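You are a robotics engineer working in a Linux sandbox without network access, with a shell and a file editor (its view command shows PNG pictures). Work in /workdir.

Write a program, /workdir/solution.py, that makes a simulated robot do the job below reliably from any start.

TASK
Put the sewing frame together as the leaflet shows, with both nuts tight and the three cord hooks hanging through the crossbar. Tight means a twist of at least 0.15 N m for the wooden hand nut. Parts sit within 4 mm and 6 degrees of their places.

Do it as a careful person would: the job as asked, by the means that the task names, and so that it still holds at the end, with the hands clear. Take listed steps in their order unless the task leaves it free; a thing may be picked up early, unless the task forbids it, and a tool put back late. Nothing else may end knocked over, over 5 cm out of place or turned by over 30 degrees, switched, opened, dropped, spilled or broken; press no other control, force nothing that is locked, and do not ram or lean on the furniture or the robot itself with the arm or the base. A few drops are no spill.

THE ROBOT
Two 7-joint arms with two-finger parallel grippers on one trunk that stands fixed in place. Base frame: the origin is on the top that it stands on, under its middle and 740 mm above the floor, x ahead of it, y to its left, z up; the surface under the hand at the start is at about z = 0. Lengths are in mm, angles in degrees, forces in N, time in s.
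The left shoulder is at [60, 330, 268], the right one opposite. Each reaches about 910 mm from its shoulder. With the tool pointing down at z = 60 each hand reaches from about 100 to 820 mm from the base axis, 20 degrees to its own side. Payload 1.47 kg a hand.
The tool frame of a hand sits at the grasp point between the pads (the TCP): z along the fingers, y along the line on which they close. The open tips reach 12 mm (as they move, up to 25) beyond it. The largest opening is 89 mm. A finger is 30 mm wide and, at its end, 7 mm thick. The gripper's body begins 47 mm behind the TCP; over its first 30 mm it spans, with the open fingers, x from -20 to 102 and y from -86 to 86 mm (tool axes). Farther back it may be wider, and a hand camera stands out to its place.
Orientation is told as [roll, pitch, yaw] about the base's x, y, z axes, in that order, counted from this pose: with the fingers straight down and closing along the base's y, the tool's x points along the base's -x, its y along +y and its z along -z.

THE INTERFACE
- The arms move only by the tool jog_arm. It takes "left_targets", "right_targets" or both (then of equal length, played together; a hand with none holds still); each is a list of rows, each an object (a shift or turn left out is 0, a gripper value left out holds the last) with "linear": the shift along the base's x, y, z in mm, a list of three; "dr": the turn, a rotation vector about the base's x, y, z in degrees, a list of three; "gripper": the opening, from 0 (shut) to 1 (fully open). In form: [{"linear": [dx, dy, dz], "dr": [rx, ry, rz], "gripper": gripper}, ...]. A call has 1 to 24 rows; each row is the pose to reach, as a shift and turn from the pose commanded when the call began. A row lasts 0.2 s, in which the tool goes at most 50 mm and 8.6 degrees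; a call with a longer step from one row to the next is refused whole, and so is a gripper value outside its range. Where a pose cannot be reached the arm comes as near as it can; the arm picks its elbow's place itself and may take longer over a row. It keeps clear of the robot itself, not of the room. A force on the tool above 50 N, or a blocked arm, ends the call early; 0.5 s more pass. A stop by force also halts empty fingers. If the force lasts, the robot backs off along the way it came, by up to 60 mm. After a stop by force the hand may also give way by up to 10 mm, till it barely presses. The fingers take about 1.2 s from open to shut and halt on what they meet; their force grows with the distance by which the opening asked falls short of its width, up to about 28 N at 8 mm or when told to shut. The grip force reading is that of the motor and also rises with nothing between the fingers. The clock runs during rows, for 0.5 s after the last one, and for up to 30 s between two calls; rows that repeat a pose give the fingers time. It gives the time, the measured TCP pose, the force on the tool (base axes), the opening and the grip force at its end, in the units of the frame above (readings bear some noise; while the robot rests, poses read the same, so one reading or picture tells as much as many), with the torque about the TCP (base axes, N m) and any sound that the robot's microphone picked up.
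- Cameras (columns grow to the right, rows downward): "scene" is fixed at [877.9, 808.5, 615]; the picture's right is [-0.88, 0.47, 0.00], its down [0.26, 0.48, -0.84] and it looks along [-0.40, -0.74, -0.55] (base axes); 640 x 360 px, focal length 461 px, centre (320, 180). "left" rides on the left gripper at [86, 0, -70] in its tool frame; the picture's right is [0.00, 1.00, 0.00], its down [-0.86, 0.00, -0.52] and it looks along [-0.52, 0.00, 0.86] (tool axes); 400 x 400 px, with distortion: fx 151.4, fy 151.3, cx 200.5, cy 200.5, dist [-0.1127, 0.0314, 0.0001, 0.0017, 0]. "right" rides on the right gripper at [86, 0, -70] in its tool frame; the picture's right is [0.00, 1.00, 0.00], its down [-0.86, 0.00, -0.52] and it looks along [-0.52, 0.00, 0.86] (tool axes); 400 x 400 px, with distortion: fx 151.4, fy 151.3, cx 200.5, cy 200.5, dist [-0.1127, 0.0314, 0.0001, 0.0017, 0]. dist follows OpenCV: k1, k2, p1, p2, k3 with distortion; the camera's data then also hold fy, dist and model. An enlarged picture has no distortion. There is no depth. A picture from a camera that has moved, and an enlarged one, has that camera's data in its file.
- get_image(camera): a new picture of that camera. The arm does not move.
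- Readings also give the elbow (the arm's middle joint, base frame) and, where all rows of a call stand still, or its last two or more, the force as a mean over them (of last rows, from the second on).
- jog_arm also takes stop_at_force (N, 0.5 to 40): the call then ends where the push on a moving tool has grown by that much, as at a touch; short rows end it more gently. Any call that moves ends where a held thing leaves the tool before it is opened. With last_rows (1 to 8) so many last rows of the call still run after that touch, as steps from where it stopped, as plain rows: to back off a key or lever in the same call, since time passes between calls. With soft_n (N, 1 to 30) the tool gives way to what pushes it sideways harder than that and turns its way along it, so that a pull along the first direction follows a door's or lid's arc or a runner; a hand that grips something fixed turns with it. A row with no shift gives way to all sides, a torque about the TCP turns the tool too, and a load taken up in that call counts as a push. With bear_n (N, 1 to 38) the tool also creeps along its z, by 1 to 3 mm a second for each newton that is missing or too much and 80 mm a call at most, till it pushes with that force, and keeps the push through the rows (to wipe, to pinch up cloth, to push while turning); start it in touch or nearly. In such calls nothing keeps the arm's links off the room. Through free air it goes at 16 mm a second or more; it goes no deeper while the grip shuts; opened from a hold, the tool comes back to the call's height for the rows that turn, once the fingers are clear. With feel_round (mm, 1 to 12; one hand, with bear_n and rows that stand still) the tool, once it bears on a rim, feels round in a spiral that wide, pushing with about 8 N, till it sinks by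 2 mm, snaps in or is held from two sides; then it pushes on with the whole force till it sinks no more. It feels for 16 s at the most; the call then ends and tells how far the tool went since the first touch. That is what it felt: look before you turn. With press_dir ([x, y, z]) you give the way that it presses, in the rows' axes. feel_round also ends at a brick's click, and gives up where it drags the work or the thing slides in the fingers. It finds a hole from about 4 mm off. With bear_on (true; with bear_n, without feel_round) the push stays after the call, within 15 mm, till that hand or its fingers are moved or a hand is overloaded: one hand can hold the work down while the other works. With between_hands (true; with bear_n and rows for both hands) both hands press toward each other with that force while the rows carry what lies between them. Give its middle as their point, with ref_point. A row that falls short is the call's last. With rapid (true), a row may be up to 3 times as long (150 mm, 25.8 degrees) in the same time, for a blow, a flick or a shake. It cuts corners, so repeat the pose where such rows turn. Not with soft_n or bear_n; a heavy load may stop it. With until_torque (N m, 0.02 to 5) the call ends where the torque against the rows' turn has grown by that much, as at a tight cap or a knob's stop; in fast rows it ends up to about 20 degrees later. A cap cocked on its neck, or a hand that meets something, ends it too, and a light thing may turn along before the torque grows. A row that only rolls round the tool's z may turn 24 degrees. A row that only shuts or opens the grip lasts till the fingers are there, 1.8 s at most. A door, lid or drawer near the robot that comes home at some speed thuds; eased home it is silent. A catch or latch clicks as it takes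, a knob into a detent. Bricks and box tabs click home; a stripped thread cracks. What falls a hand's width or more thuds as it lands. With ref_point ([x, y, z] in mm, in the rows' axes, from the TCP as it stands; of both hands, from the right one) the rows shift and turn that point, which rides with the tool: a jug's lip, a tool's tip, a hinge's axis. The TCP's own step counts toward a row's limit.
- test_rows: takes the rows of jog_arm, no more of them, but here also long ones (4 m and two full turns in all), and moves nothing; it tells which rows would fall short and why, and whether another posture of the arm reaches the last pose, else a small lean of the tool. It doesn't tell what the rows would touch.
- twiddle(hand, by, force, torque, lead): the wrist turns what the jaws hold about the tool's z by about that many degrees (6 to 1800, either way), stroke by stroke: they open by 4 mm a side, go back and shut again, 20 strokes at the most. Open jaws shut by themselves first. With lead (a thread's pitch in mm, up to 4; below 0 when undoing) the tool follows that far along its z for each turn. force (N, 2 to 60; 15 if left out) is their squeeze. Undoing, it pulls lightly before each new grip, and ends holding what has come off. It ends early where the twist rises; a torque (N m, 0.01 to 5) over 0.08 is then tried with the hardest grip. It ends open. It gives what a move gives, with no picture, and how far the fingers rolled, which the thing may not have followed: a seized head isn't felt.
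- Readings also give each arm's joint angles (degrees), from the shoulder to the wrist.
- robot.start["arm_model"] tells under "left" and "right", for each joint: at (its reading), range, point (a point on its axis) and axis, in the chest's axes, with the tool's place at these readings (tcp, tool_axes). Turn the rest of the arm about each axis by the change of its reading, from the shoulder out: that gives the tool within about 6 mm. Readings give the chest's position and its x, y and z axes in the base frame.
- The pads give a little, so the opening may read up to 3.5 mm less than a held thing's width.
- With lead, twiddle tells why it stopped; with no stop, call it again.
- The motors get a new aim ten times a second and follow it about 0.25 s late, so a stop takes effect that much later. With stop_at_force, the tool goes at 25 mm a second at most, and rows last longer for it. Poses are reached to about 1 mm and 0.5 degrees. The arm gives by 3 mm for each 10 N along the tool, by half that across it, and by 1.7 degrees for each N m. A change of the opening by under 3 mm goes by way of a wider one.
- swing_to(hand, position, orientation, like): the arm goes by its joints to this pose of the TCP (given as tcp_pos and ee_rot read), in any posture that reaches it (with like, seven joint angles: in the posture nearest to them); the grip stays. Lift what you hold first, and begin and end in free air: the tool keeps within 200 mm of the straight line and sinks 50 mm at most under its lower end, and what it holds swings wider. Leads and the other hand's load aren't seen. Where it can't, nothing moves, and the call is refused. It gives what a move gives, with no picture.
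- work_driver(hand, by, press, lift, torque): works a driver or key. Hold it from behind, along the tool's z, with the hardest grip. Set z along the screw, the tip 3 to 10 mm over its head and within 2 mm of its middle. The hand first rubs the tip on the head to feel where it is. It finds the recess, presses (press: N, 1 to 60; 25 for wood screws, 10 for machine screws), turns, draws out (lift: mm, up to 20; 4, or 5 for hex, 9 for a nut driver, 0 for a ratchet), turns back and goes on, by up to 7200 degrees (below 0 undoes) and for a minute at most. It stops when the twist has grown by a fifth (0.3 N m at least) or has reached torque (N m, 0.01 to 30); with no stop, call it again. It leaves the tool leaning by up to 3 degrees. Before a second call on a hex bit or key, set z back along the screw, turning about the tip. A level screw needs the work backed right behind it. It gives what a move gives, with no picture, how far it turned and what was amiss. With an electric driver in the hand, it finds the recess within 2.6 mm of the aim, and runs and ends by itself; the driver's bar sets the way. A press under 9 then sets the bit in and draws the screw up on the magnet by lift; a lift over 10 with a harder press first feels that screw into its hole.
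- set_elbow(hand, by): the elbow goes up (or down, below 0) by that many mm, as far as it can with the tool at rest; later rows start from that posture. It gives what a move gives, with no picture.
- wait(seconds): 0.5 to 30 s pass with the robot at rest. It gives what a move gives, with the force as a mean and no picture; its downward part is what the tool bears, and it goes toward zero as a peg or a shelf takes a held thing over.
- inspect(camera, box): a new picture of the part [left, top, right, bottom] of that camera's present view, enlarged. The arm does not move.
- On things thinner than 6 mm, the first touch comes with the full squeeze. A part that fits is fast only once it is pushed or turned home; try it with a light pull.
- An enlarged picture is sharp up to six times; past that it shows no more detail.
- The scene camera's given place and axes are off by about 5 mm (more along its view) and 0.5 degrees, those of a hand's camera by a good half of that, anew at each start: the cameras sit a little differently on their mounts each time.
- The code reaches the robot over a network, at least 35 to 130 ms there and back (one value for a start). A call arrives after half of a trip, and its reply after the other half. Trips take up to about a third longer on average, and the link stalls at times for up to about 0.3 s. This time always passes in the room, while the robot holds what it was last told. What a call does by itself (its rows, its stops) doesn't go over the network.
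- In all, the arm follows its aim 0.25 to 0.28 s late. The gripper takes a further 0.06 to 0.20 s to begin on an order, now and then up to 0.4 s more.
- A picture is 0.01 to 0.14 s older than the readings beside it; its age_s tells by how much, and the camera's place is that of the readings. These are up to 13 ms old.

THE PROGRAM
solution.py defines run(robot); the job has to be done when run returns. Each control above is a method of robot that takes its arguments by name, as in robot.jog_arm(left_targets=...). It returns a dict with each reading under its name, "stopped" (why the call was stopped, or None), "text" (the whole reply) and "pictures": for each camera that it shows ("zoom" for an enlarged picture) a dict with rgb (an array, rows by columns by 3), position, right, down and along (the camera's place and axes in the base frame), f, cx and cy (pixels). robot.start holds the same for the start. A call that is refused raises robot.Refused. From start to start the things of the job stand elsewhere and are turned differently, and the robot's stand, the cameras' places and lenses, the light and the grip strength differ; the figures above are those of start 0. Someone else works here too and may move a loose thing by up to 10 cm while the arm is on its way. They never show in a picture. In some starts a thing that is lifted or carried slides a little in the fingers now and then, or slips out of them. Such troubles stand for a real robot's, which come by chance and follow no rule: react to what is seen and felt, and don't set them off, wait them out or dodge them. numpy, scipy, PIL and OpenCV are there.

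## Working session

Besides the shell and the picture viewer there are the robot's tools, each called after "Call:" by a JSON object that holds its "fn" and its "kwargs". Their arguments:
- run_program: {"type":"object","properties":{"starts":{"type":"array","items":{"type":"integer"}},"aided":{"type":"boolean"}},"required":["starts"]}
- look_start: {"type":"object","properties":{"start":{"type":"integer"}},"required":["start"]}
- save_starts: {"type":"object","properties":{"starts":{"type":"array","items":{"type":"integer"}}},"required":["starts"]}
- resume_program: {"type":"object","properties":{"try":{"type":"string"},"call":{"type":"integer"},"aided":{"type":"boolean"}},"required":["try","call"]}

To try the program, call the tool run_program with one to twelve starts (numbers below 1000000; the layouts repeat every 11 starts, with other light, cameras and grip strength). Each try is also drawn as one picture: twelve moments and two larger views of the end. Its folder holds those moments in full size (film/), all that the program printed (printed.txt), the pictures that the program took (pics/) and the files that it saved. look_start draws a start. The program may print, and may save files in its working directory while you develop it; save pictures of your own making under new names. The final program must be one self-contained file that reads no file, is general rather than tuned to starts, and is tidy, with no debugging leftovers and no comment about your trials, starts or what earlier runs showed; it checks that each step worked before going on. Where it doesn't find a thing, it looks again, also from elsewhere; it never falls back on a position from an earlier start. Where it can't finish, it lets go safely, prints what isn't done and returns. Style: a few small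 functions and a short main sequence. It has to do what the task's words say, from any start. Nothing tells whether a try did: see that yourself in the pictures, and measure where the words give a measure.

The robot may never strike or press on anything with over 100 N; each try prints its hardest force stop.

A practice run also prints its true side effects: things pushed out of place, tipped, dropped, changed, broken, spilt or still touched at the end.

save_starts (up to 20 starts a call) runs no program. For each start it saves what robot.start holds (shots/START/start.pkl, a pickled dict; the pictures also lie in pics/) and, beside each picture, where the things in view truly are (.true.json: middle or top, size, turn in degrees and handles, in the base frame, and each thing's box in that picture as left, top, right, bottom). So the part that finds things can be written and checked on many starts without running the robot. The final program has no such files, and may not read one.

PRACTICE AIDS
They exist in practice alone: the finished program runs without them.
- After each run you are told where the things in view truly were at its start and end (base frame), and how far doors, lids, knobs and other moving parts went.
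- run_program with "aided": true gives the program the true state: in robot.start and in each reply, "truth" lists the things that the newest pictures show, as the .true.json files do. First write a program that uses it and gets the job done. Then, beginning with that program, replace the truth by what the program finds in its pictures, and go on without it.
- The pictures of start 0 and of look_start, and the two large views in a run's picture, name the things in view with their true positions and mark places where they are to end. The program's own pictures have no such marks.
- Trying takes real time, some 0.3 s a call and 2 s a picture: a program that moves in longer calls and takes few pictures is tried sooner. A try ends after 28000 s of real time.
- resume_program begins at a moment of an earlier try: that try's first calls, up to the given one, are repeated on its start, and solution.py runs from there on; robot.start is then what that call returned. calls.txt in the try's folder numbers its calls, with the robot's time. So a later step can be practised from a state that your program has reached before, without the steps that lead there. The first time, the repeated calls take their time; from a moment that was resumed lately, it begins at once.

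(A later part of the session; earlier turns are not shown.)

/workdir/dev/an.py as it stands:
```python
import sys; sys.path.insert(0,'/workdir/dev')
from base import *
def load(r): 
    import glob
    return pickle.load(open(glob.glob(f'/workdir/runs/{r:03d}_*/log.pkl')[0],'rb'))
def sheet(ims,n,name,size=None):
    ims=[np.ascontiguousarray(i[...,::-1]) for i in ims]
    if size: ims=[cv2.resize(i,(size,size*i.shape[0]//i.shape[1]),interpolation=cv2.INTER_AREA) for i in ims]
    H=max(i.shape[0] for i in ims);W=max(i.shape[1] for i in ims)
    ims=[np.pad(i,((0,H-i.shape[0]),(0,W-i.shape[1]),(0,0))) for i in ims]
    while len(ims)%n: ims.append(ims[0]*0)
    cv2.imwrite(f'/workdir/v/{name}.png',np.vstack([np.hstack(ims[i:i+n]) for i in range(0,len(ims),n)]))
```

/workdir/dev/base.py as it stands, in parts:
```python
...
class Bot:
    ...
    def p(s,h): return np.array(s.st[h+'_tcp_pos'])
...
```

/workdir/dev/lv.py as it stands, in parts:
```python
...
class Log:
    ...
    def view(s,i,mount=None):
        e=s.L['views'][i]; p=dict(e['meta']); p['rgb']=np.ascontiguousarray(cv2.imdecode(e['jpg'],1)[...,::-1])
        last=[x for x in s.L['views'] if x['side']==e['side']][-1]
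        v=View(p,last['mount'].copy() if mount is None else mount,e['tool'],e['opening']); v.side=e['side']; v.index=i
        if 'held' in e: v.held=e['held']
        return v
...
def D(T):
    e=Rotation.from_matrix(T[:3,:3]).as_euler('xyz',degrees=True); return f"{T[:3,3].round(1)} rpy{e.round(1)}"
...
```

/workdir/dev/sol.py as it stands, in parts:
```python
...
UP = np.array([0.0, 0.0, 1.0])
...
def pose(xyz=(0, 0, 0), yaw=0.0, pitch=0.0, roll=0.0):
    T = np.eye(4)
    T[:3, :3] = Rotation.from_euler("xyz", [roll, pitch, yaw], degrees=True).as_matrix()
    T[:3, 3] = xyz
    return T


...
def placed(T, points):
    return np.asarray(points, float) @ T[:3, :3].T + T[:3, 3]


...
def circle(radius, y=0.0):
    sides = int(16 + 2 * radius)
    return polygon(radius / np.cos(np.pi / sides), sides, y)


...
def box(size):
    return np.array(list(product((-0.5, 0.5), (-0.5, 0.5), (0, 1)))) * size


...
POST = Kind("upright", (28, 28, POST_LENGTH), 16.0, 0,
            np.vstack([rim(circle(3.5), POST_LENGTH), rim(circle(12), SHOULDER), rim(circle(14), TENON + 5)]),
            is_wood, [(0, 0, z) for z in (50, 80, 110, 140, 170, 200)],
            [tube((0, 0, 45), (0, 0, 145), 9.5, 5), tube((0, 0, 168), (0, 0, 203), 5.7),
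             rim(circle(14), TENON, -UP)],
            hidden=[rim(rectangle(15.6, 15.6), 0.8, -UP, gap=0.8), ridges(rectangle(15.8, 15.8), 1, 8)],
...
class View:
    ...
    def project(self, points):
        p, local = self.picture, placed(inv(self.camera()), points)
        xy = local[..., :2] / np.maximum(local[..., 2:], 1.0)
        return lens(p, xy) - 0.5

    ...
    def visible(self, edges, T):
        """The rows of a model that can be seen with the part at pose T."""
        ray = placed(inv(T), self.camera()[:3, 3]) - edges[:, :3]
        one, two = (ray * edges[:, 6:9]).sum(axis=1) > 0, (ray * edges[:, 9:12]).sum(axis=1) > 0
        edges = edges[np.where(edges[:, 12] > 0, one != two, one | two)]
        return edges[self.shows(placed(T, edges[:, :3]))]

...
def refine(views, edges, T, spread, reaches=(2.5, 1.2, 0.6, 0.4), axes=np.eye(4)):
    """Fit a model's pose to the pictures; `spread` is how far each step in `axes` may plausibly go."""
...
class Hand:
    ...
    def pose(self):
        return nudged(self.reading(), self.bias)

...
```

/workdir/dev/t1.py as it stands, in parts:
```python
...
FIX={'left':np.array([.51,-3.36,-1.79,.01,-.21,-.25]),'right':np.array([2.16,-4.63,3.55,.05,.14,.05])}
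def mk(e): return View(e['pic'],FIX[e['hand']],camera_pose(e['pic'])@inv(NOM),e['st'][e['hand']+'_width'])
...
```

View /workdir/v/a.png

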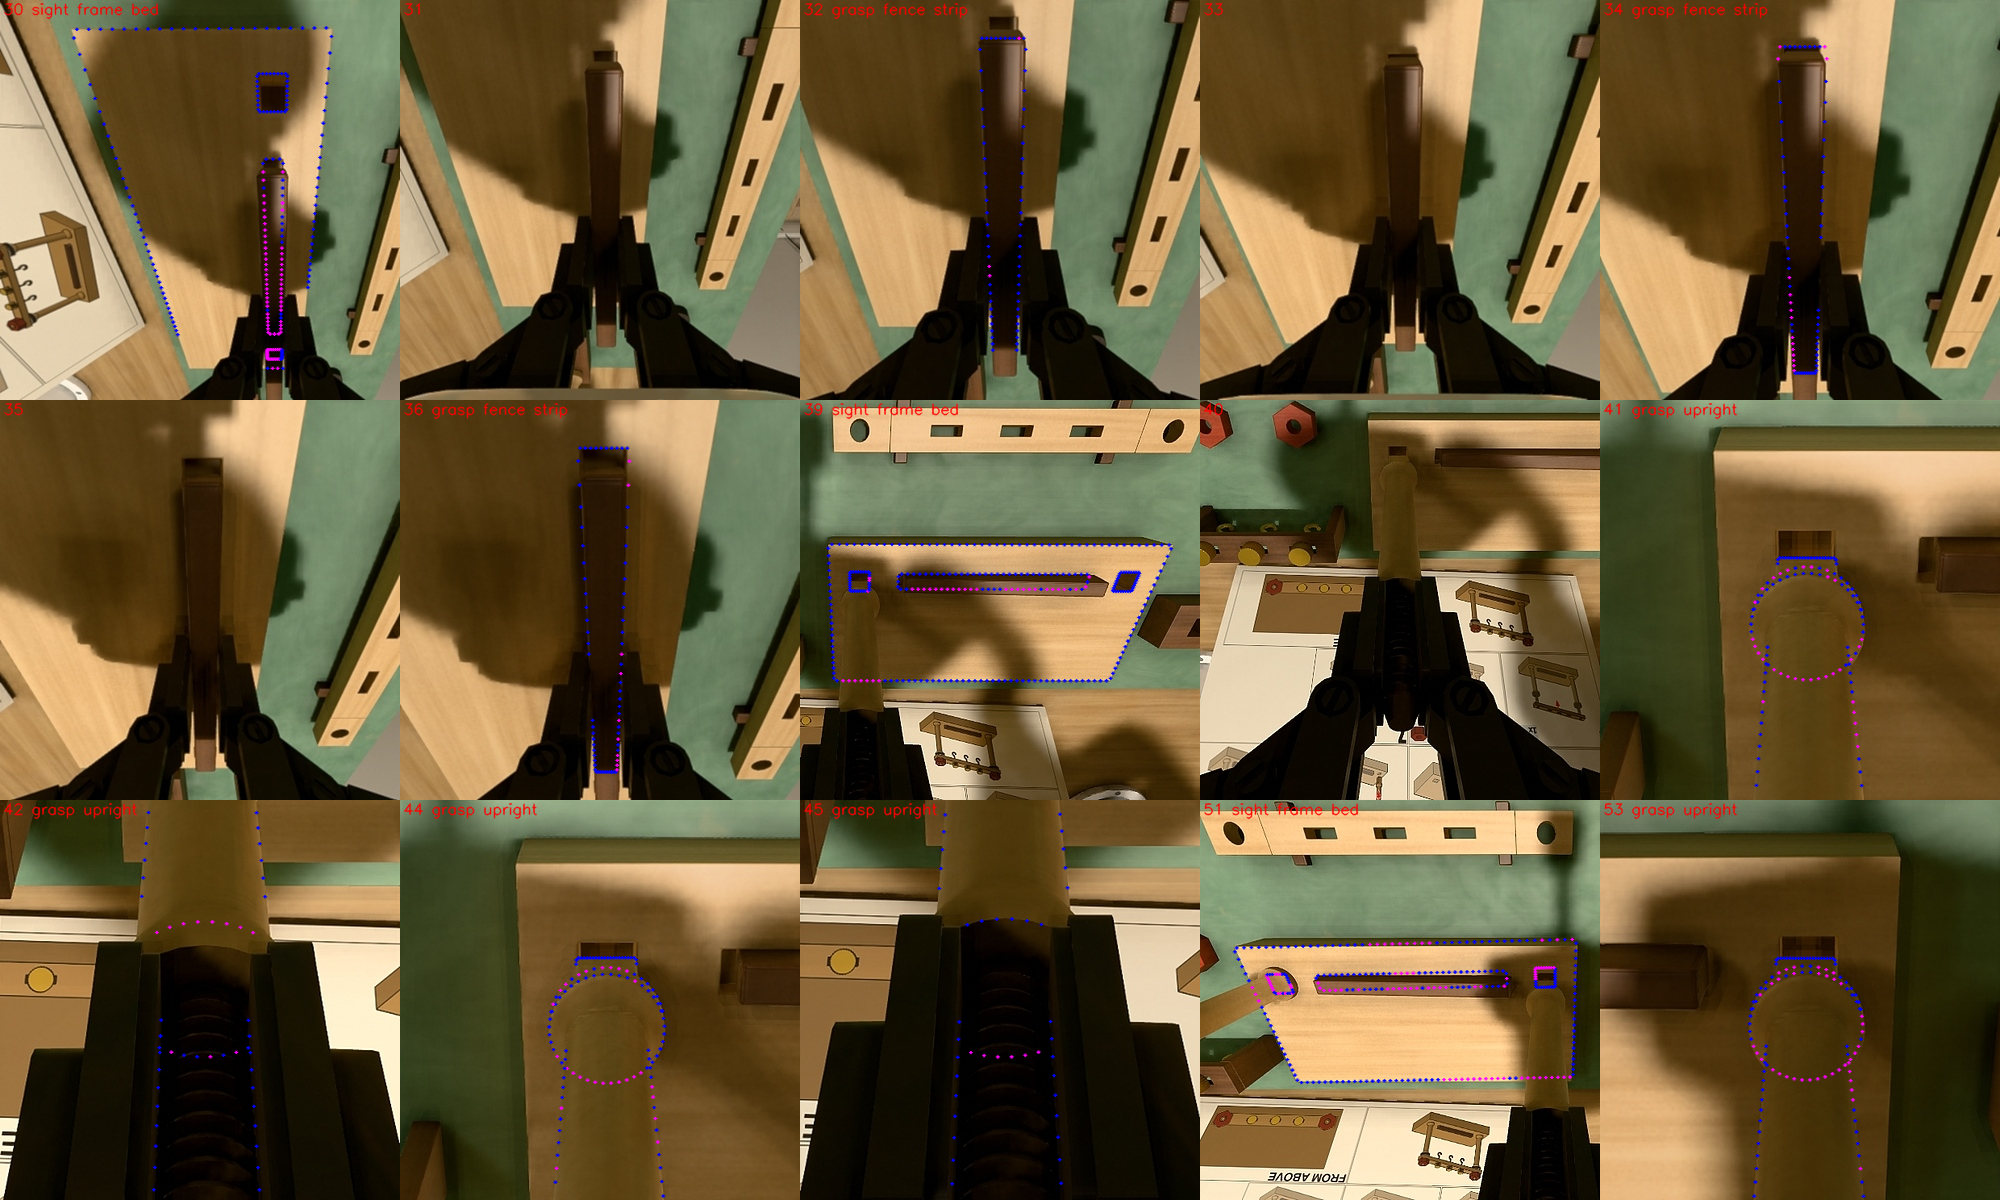

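```bash
cd /workdir/dev; cat > t3.py <<'E'
from lv import *
import t1
L6=t1.load(6)
ims=[]
for i in (0,1,3,6): ims.append(cv2.resize(L6[i]['pic']['rgb'],(500,500),interpolation=cv2.INTER_CUBIC))
for r,st,idx in [(7,1,(41,38)),(7,0,(38,40))]:
    l=Log(r,st)
    for i in idx:
        im=l.view(i).picture['rgb']; ims.append(cv2.resize(((im/255.)**.6*255).astype(np.uint8),(500,500),interpolation=cv2.INTER_CUBIC))
sheet(ims,4,'a')
E
python t3.py; cd ..; for s in 0 2; do grep -v '  \. ' runs/007_start$s/trace.txt | sed -n '15,200p' | cut -c1-150 | grep -v "sight.*upright\|place" | head -42; done
```

```text
  44.6 c28 v19 sight right frame bed 15 True [394.2 128.6  12. ] rpy[ 0.   0.  -0.1]
  60.9 c36 v23 mount right [2.38, -4.02, 3.1, 0.07, 0.19, 0.0] [397.4 127.4  12. ] rpy[0. 0. 0.]
  71.5 c41 v24 sight left frame bed 15 True [393.6 126.2  12. ] rpy[ 0.   0.  -0.2]
  87.7 c49 v28 mount left [0.06, -3.89, -1.83, -0.09, -0.22, -0.13] [397.6 127.6  12. ] rpy[ 0.   0.  -0.1]
  87.7 c49 v28 ==== fence strip 0
  91.8 c51 v29 sight left fence strip 15 True [537.2 373.5  12. ] rpy[ 0.   0.  -0.1]
  94.8 c53 v30 sight left fence strip 10 True [536.9 374.3  12. ] rpy[ 0.   0.  -0.1]
 104.8 c60 v31 sight left frame bed 15 False [397.6 127.6  12. ] rpy[ 0.   0.  -0.1]
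 107.6 c62 v32 sight left frame bed 15 True [397.5 127.5  12. ] rpy[ 0.   0.  -0.1]
 110.7 c64 v33 sight left frame bed 15 False [397.5 127.5  12. ] rpy[ 0.   0.  -0.1]
 113.4 c66 v34 sight left frame bed 15 True [397.3 127.7  12. ] rpy[ 0.   0.  -0.1]
 116.4 c68 v35 sight left frame bed 15 False [397.3 127.7  12. ] rpy[ 0.   0.  -0.1]
 119.2 c70 v36 sight left frame bed 15 True [397.7 127.4  12. ] rpy[ 0.   0.  -0.1]
 119.2 c72 v38 grasp fence strip 0.95 [ 3.7 -0.3 39.7] rpy[ -5.2  -0.2 -89.9] w 12.0 part [398.  131.6 208.1] rpy[ 5.4 -0.  -0.2]
 122.9 c75 v40 grasp fence strip 0.95 [-2.1 -0.3 35.9] rpy[  0.   -0.3 -89.8] w 12.0 part [429.  120.1  63.5] rpy[-5.   0.1 -0. ]
 134.4 c86 v42 grasp fence strip 0.99 [ 4.3 -0.4 38.8] rpy[ -5.9  -0.3 -89.9] w 12.0 part [433.2 133.7  35.5] rpy[ 5.9  0.  -0. ]
 137.6 c88 v42 DONE fence strip 0
 137.6 c88 v42 ==== upright 112.0
 156.7 c98 v45 sight left frame bed 15 True [398.  127.4  12. ] rpy[ 0.   0.  -0.1]
 156.7 c101 v48 grasp upright 0.74 [ -1.    0.  190.7] rpy[   0.2    0.2 -173.5] w 11.9 part [434.4 240.6  67.6] rpy[ 0.4 -0.2 -6.5]
 159.5 c105 v51 grasp upright 0.56 [  0.5   0.4 194.7] rpy[  -0.1   -2.8 -173.8] w 11.9 part [435.6 240.1  53.2] rpy[ 0.6 -3.3  0.2]
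 173.2 c117 v54 grasp upright 0.75 [ -3.4  -0.1 190.5] rpy[   0.8    0.7 -139.8] w 11.9 part [431.9 239.4  31. ] rpy[ -2.2   2.8 -33.9]
 176.5 c121 v57 grasp upright 0.75 [ -0.3  -1.  190.9] rpy[  -0.1    0.  -129.8] w 11.9 part [436.2 240.8  53.6] rpy[ -1.2   1.8 -44. ]
 191.8 c133 v60 grasp upright 0.6 [ -1.2  -1.  189.3] rpy[  -0.5   -0.4 -134.9] w 11.9 part [435.5 236.9  24.7] rpy[  1.3  -0.4 -85. ]
 195.4 c137 v63 grasp upright 0.69 [ -4.2  -0.4 195.4] rpy[   0.7    0.4 -131.5] w 11.9 part [427.9 239.2  44.1] rpy[ -0.5   0.3 -88.3]
 203.6 c145 v66 grasp upright 0.79 [ -6.5   0.5 190.1] rpy[   1.3    0.6 -131.5] w 11.7 part [434.4 238.3  48.3] rpy[  0.1  -0.2 -89.8]
 207.0 c148 v67 sight left frame bed 15 True [393.6 126.1  12. ] rpy[ 0.   0.  -0.9]
 207.0 c151 v70 grasp upright 0.79 [ -6.3   0.2 191.3] rpy[   1.     0.4 -131. ] w 11.7 part [436.6 236.1  66.5] rpy[  0.6  -0.5 -90.4]
 209.8 c155 v73 grasp upright 0.79 [ -6.4   0.2 191.4] rpy[   0.9    0.4 -130.7] w 11.7 part [432.9 234.6  57.4] rpy[  0.2  -0.2 -91.1]
 219.7 c165 v76 grasp upright 0.65 [ -5.8   0.5 190.9] rpy[   1.     0.3 -131.4] w 11.7 part [430.5 237.7  19.7] rpy[  0.   -0.6 -89.9]
 222.6 c167 v76 DONE upright 112.0
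 222.6 c167 v76 ==== upright -112.0
 244.4 c179 v79 sight right frame bed 15 True [393.4 125.8  12. ] rpy[ 0.   0.  -0.8]
 244.4 c182 v82 grasp upright 0.75 [ -0.2  -0.1 191.2] rpy[  -0.2   -0.4 -179.2] w 12.1 part [429.3  14.8  69.1] rpy[ 0.5 -0.4 -1.2]
 247.1 c186 v85 grasp upright 0.67 [  0.4   0.1 196.9] rpy[  -0.4   -3.9 -178.8] w 12.1 part [429.3  13.1  52.3] rpy[ 0.2 -3.7 -1. ]
 255.7 c194 v88 grasp upright 0.66 [ -4.7   0.4 196.6] rpy[  -0.     1.4 -179.5] w 12.1 part [419.8  13.9  42. ] rpy[-0.3  5.3 -0.2]
 258.1 c198 v91 grasp upright 0.67 [ -4.8   0.  197.6] rpy[  -0.4    0.  -179.2] w 12.1 part [420.9  14.9  53.4] rpy[ 0.1  3.9 -0.5]
 269.6 c209 v94 grasp upright 0.74 [ -6.7   0.6 193.2] rpy[ -0.1  -0.4 179.7] w 12.1 part [427.4  12.9  26.6] rpy[-0.3 -0.6  0.3]
 272.9 c213 v97 grasp upright 0.66 [ -4.2  -0.6 193.1] rpy[  -0.2   -0.4 -179.7] w 12.1 part [429.   13.7  51.2] rpy[-0.1 -0.4 -0.2]
 285.0 c225 v100 grasp upright 0.81 [-10.8   0.6 191.7] rpy[   0.     3.3 -179.9] w 12.1 part [421.2  13.4  46.3] rpy[-0.2  3.8 -0.6]
 288.5 c228 v101 sight right frame bed 15 True [391.8 125.5  12. ] rpy[0.  0.  0.5]
 288.5 c231 v104 grasp upright 0.77 [-10.9   0.4 192.1] rpy[   0.     3.3 -178.6] w 12.1 part [426.1  13.8  67.5] rpy[ 0.2 -0.2 -1.8]
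  44.5 c28 v19 sight right frame bed 15 True [400.2  22.1  12. ] rpy[0. 0. 0.]
  60.6 c36 v23 mount right [-1.5, 2.4, -1.94, -0.24, -0.15, 0.1] [397.5  26.1  12. ] rpy[ 0.   0.  -0.1]
  70.5 c40 v24 sight left frame bed 15 True [398.7  25.9  12. ] rpy[0.  0.  0.2]
  86.7 c48 v28 mount left [0.58, -0.32, -1.01, -0.42, -0.21, -0.06] [397.5  26.4  12. ] rpy[0.  0.  0.1]
  86.7 c48 v28 ==== fence strip 0
  90.7 c50 v29 sight left fence strip 15 True [537.6 271.7  12. ] rpy[0.  0.  0.2]
  93.5 c52 v30 sight left fence strip 10 True [537.8 273.8  12. ] rpy[0.  0.  0.2]
 100.3 c56 v31 sight left frame bed 15 True [397.5  26.5  12. ] rpy[0.  0.  0.1]
 100.3 c58 v33 grasp fence strip 0.85 [ 2.   0.2 42.9] rpy[  6.    0.1 -90.5] w 12.0 part [431.1  28.1  85.5] rpy[-6.2 -0.2  0.3]
 103.0 c61 v35 grasp fence strip 0.9 [ 3.9  0.7 38.8] rpy[ -1.7   0.1 -90.1] w 12.0 part [433.4  29.1  61.7] rpy[ 7.4 -0.2 -0.6]
 107.7 c66 v37 grasp fence strip 0.97 [ 9.3  0.6 38.6] rpy[ -5.2   0.1 -90.2] w 12.0 part [433.   30.5  40.1] rpy[ 2.8 -0.1  0. ]
 110.5 c68 v37 DONE fence strip 0
 110.5 c68 v37 ==== upright 112.0
 138.9 c84 v40 sight right frame bed 15 True [397.1  25.7  12. ] rpy[ 0.   0.  -0.1]
 138.9 c87 v43 grasp upright 0.74 [ -2.1   0.4 195.6] rpy[ -0.1   0.1 179.7] w 12.1 part [429.3 137.1  60.6] rpy[0.1 0.1 0.1]
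 141.8 c91 v46 grasp upright 0.62 [ -3.3   0.9 200. ] rpy[  0.1  -0.2 179.4] w 12.1 part [430.4 137.5  53. ] rpy[-0.  -0.2  0.3]
 155.1 c103 v49 grasp upright 0.74 [ -3.4   1.  196.8] rpy[  0.1   0.1 179.9] w 12.1 part [432.4 137.3  40.2] rpy[-0.1  0.  -0.6]
 157.7 c107 v52 grasp upright 0.63 [ -1.1   1.  199.4] rpy[  0.2  -2.2 178.7] w 12.1 part [434.8 137.1  53.1] rpy[-0.2 -2.2  0.6]
 166.0 c114 v55 grasp upright 0.71 [ -4.2   1.5 190.3] rpy[  0.2   1.1 179.5] w 12.1 part [429.3 138.6  30.4] rpy[-0.1  3.1 -1.1]
 169.2 c118 v58 grasp upright 0.65 [ -3.4   1.4 199.4] rpy[  0.2   0.  178.3] w 12.1 part [429.4 138.8  43.7] rpy[0.1 2.1 0. ]
 181.5 c129 v61 grasp upright 0.74 [ -6.3   0.2 195.6] rpy[  -0.2    1.5 -179.6] w 12.1 part [429.3 138.1  21.6] rpy[ 0.5  1.5 -2.2]
 186.8 c132 v62 sight right frame bed 15 True [398.1  26.   12. ] rpy[ 0.   0.  -0.5]
 186.8 c135 v65 grasp upright 0.72 [ -4.3   0.4 195.8] rpy[ -0.1   0.6 177.9] w 12.1 part [433.9 137.4  68.1] rpy[-0.2 -1.   2.1]
 189.9 c139 v68 grasp upright 0.68 [ -4.9   0.7 197.9] rpy[  0.    0.4 178.8] w 12.1 part [434.6 137.6  56.2] rpy[-0.1 -0.5 -1.5]
 202.8 c151 v71 grasp upright 0.66 [ -7.2   1.2 198. ] rpy[  0.2   1.2 178.3] w 12.1 part [433.4 138.9  38.9] rpy[-0.3  0.5 -0.3]
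 205.4 c155 v74 grasp upright 0.71 [ -6.6   1.  196.1] rpy[  0.1   1.4 178.4] w 12.1 part [432.3 139.4  57.7] rpy[ 0.2  1.  -0.5]
 215.3 c164 v77 grasp upright 0.74 [-10.    1.3 197.1] rpy[  0.1   2.3 178.1] w 12.1 part [433.2 138.7  39.1] rpy[-0.2  0.5 -0.2]
 217.9 c168 v80 grasp upright 0.69 [ -9.8   1.  196.3] rpy[  0.    2.5 178.1] w 12.1 part [432.  138.5  57.3] rpy[-0.   0.8 -0.2]
 228.2 c176 v83 grasp upright 0.66 [-12.    0.5 192.8] rpy[  -0.1    4.5 -179.9] w 12.1 part [431.  138.1  21.6] rpy[ 0.2  2.  -2.5]
 233.3 c179 v84 sight right frame bed 15 True [398.1  25.9  12. ] rpy[ 0.   0.  -0.4]
 233.3 c182 v87 grasp upright 0.58 [-12.8   0.6 201.4] rpy[ -0.1   2.8 177.7] w 12.1 part [434.1 138.6  59.2] rpy[ 0.1 -1.8  1.6]
 236.2 c186 v90 grasp upright 0.58 [-12.1   0.7 199.5] rpy[ -0.3   2.4 172.1] w 11.8 part [435.1 138.1  60.1] rpy[ 0.1 -0.6  4.9]
 245.4 c194 v93 grasp upright 0.62 [-12.2   1.3 198.3] rpy[ -0.3   2.6 168.7] w 11.8 part [433.9 138.1  37.8] rpy[-0.3  0.   2.8]
 248.2 c198 v96 grasp upright 0.59 [ -7.1   1.1 193.3] rpy[  0.2   0.  172.5] w 11.8 part [438.4 137.6  61.5] rpy[-0.5 -2.6 -1. ]
 260.9 c210 v99 grasp upright 0.63 [ -9.4   1.8 196.6] rpy[  0.7  -1.9 172.6] w 11.8 part [432.4 137.4  39.2] rpy[-0.5 -1.9 -0.5]
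 263.4 c214 v102 grasp upright 0.59 [-14.4   1.4 200.4] rpy[ -0.2   2.6 169.1] w 11.8 part [426.5 138.1  51. ] rpy[0.5 2.6 3. ]
 274.6 c224 v105 grasp upright 0.7 [-10.3   0.8 188. ] rpy[ -0.6   3.  168.6] w 11.8 part [437.7 137.5  48.2] rpy[0.2 0.5 0. ]
 277.9 c227 v106 sight right frame bed 15 True [398.2  26.1  12. ] rpy[ 0.   0.  -0.4]
 277.9 c230 v109 grasp upright 0.61 [-11.9   0.7 193.4] rpy[ -0.5   2.7 168.8] w 11.8 part [433.4 137.5  62.2] rpy[-0.  -0.4 -0.7]
 280.7 c234 v112 grasp upright 0.62 [-12.6   0.1 194.5] rpy[ -1.2   4.  167. ] w 11.8 part [435.1 138.5  56.8] rpy[0.5 0.8 1.1]
 295.1 c246 v115 grasp upright 0.54 [-15.7  -0.4 193.8] rpy[ -3.6   4.  142.4] w 11.8 part [431.1 139.   17. ] rpy[ 1.   0.7 23.8]
 298.1 c248 v115 DONE upright 112.0
```

View /workdir/v/a.png

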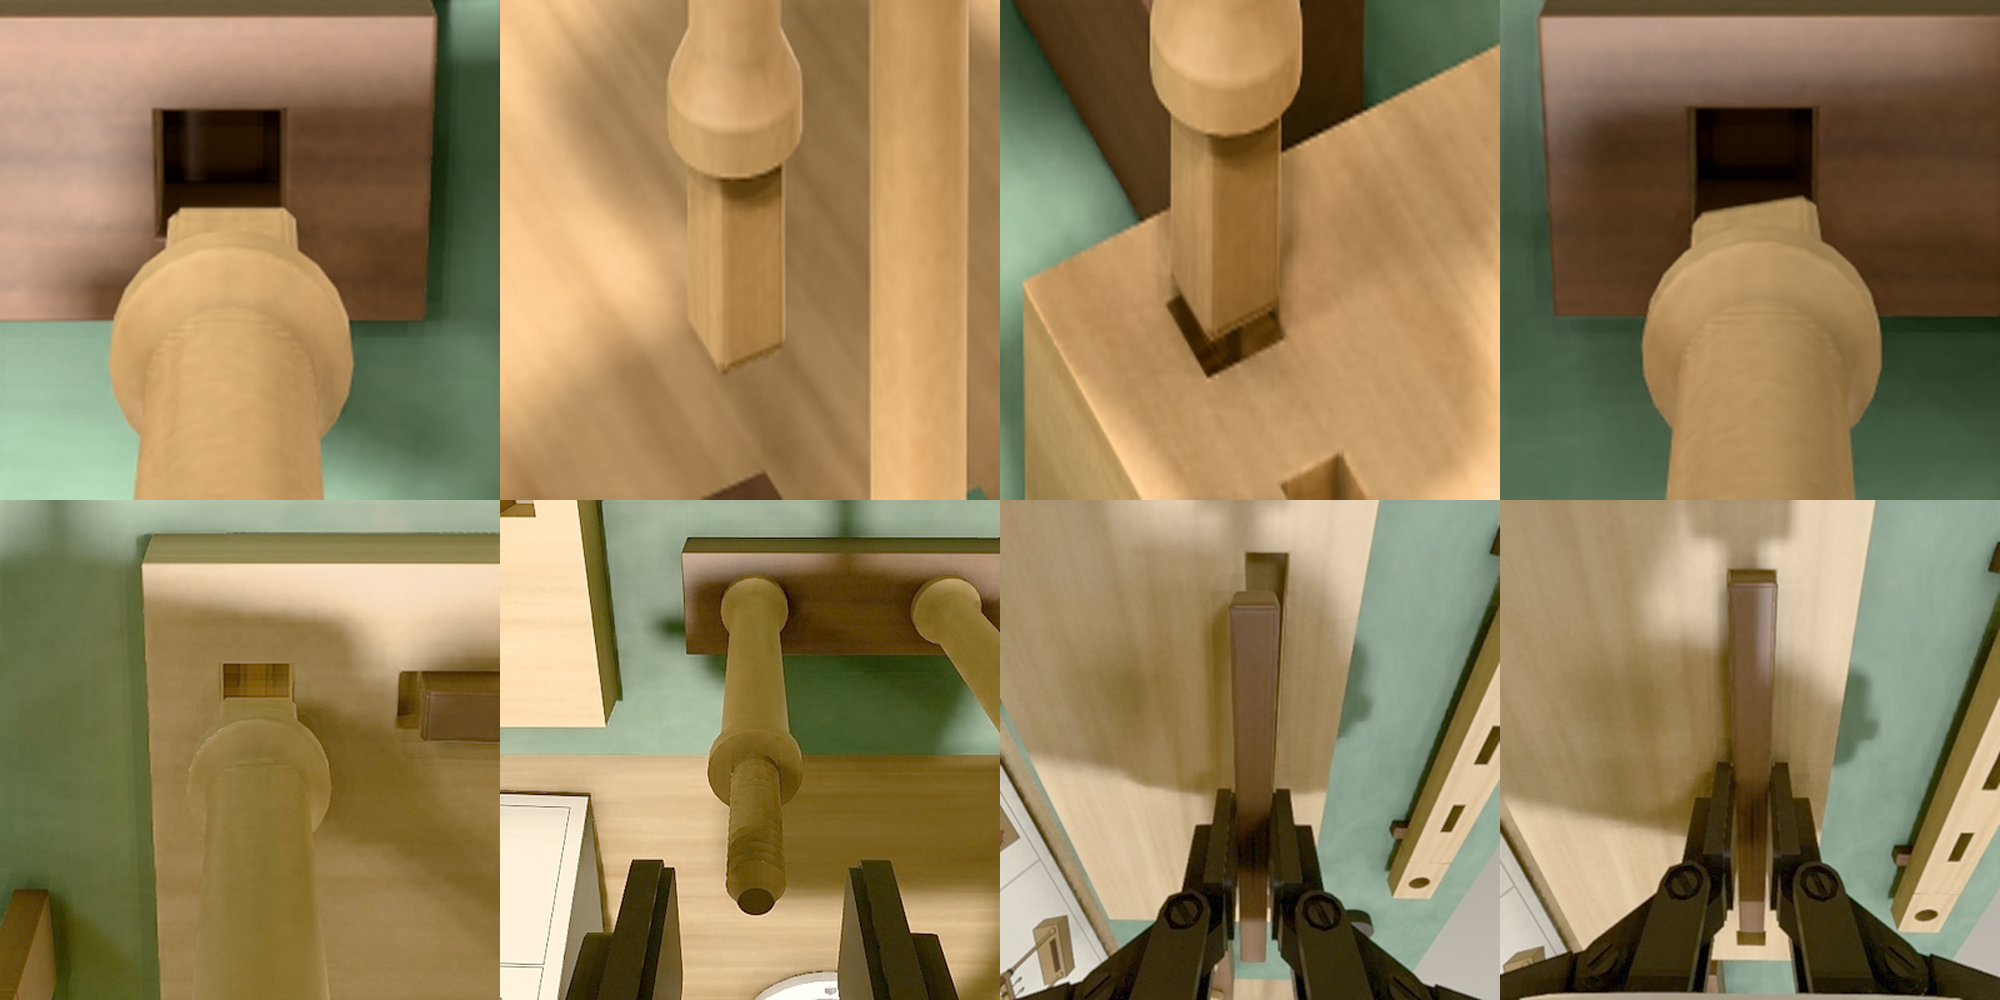

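```bash
cd /workdir/dev; cat > t3.py <<'E'
from lv import *
import t1
t1.FIX['left'][:]=[0.06, -3.89, -1.83, -0.09, -0.22, -0.13]; t1.FIX['right'][:]=[2.38, -4.02, 3.1, 0.07, 0.19, 0.0]
L6=t1.load(6); L4=t1.load(4)
def crop(v,edges,T,pts,k=3):
    im=cv2.resize(v.picture['rgb'],None,fx=k,fy=k,interpolation=cv2.INTER_CUBIC)
    rows=v.visible(edges,T)
    for u in v.project(placed(T,rows[:,:3])): cv2.circle(im,(int((u[0]+.5)*k*16-8),int((u[1]+.5)*k*16-8)),20,(0,0,255),-1,cv2.LINE_AA,4)
    uv=(v.project(placed(T,pts))*k); c=uv.mean(0).astype(int); h=int(np.ptp(uv,axis=0).max()/2)+20
    im=np.pad(im,((h,h),(h,h),(0,0))); return cv2.resize(im[c[1]:c[1]+2*h,c[0]:c[0]+2*h],(500,500))
E=np.vstack([POST.edges,*POST.hidden]); ims=[]
for i,z in ((4,None),(5,None)):
    v=t1.mk(L6[i]); print(v.rgb.shape,L6[i]['hand'],L6[i]['st']['right_tcp_pos'])
vs=[t1.mk(L6[2]),t1.mk(L6[3])]
T=pose((433.3,15.3,52)); T=refine(vs,E,T,(3,3,3,0,0,3)); print(D(T))
for v in vs: ims.append(crop(v,E,T,box((28,28,45))))
vs=[t1.mk(L4[i]) for i in (14,15,16,18)]
T=refine(vs,POST.edges,pose((387.7,-157.7,16)),(3,3,0,.5,.5,0)); print(D(T))
for v in vs[:2]: ims.append(crop(v,POST.edges,T,box((28,28,25))+UP*25,5))
for v in vs[:3]: ims.append(crop(v,POST.edges,T,box((24,24,60))+UP*150,4))
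ims.append(crop(vs[3],POST.edges,T,box((28,28,25))+UP*25,5))
sheet(ims,4,'a')
E
python t3.py
```

```text
(400, 400, 3) right [434.4, 16.3, 236.4]Traceback (most recent call last):
  File "/workdir/dev/t3.py", line 13, in <module>
    v=t1.mk(L6[i]); print(v.rgb.shape,L6[i]['hand'],L6[i]['st']['right_tcp_pos'])
  File "/workdir/dev/t1.py", line 7, in mk
    def mk(e): return View(e['pic'],FIX[e['hand']],camera_pose(e['pic'])@inv(NOM),e['st'][e['hand']+'_width'])
                                    ~~~^^^^^^^^^^^
KeyError: 'scene'
```

View /workdir/v/a.png

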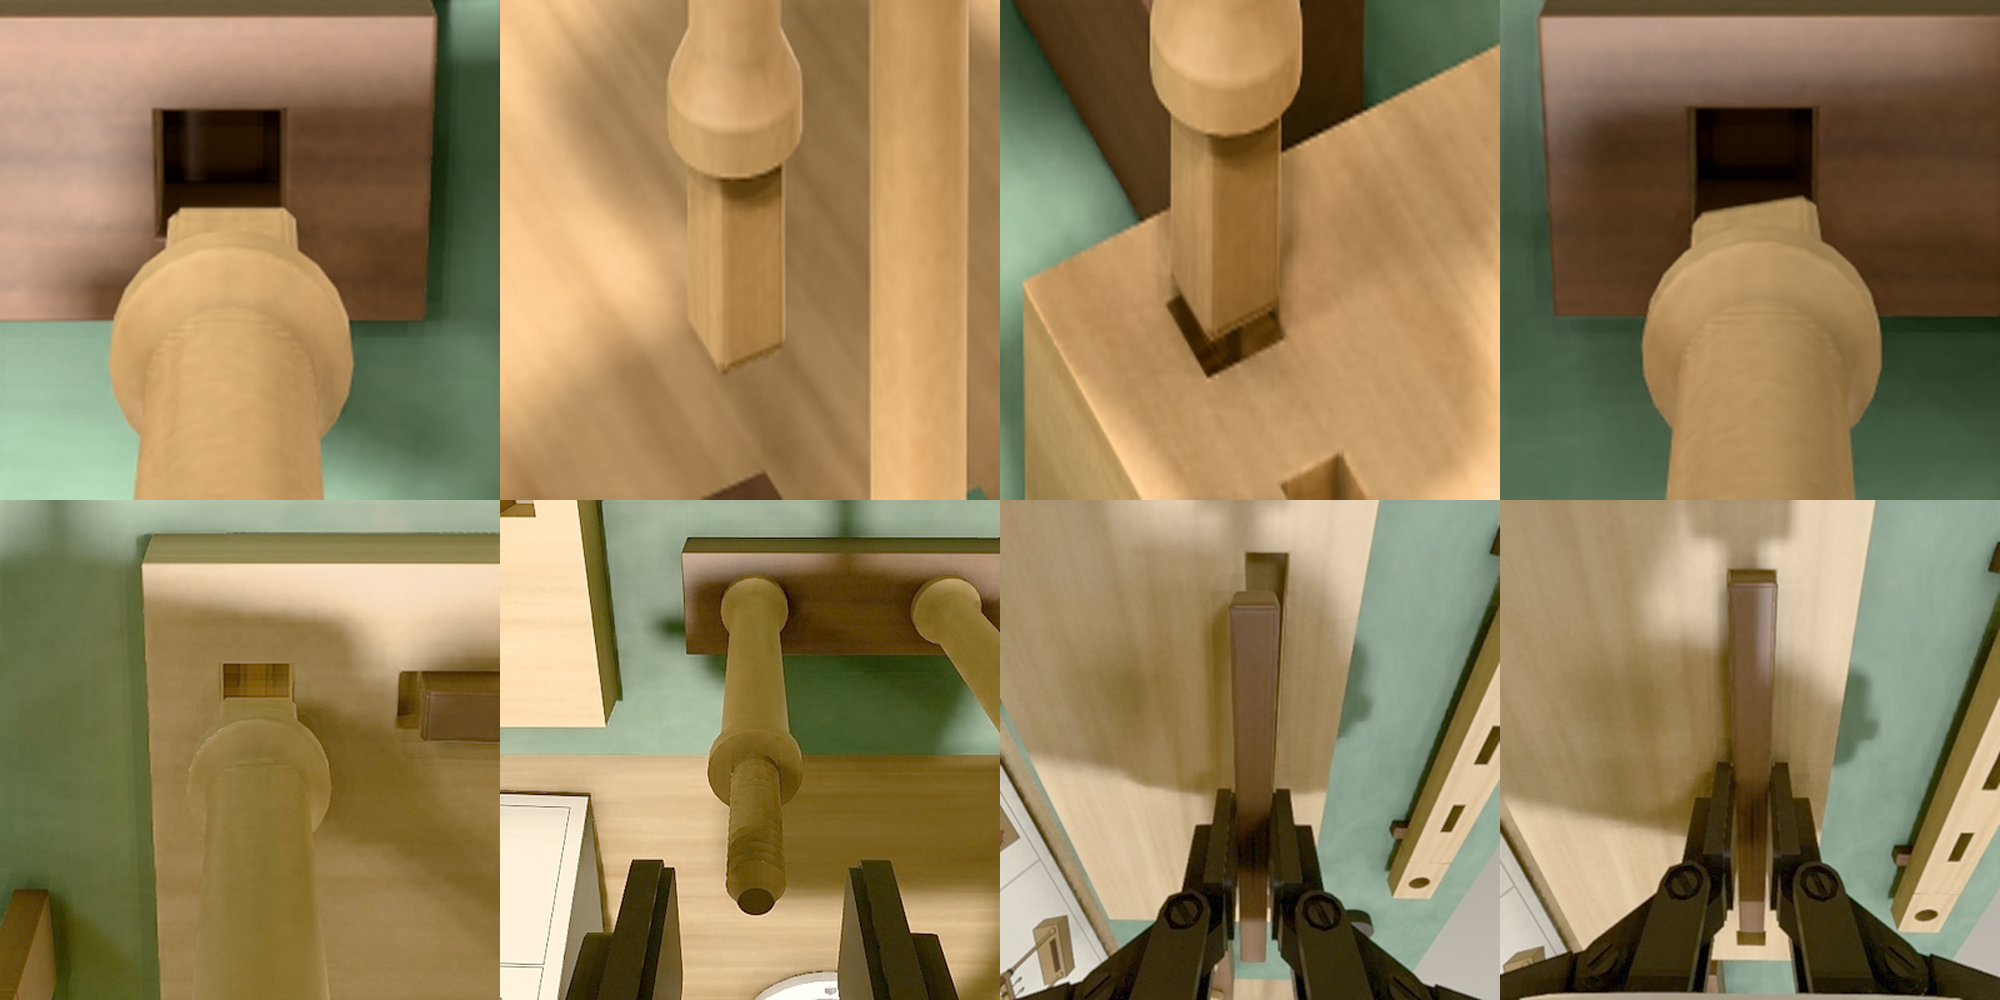

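```bash
cd /workdir/dev; python - <<'E'
from an import *
ims=[]
for s in range(11):
    st=pickle.load(open(f'/workdir/shots/{s}/start.pkl','rb')); p=st['pictures']['scene']
    print(s,np.round(p['position']),np.round(p['along'],2),round(p['f']),p.get('dist'))
    ims.append(p['rgb'])
sheet(ims,4,'a',440)
L6=load(6); print([ (L6[i]['pic']['rgb'].shape,round(L6[i]['pic']['f']),L6[i]['pic']['box']) for i in (1,3,13)])
E
```

```text
0 [878. 808. 615.] [-0.4  -0.74 -0.55] 461 None
1 [705. 497. 793.] [-0.25 -0.64 -0.73] 348 None
2 [ 902. -487.  740.] [-0.45  0.59 -0.67] 396 None
3 [818. 428. 872.] [-0.35 -0.47 -0.81] 341 None
4 [921. 899. 896.] [-0.33 -0.72 -0.6 ] 494 None
5 [722. 585. 703.] [-0.27 -0.73 -0.63] 367 None
6 [707. 553. 802.] [-0.24 -0.62 -0.75] 336 None
7 [ 982.  916. 1372.] [-0.29 -0.59 -0.75] 494 None
8 [ 929.  692. 1014.] [-0.33 -0.61 -0.72] 494 None
9 [705. 529. 843.] [-0.21 -0.59 -0.78] 339 None
10 [ 959.  897. 1019.] [-0.34 -0.61 -0.71] 494 None
[((360, 640, 3), 7379, [295, 112, 324, 128]), ((360, 640, 3), 7379, [311, 156, 343, 175]), ((360, 640, 3), 5534, [301, 77, 354, 107])]
```

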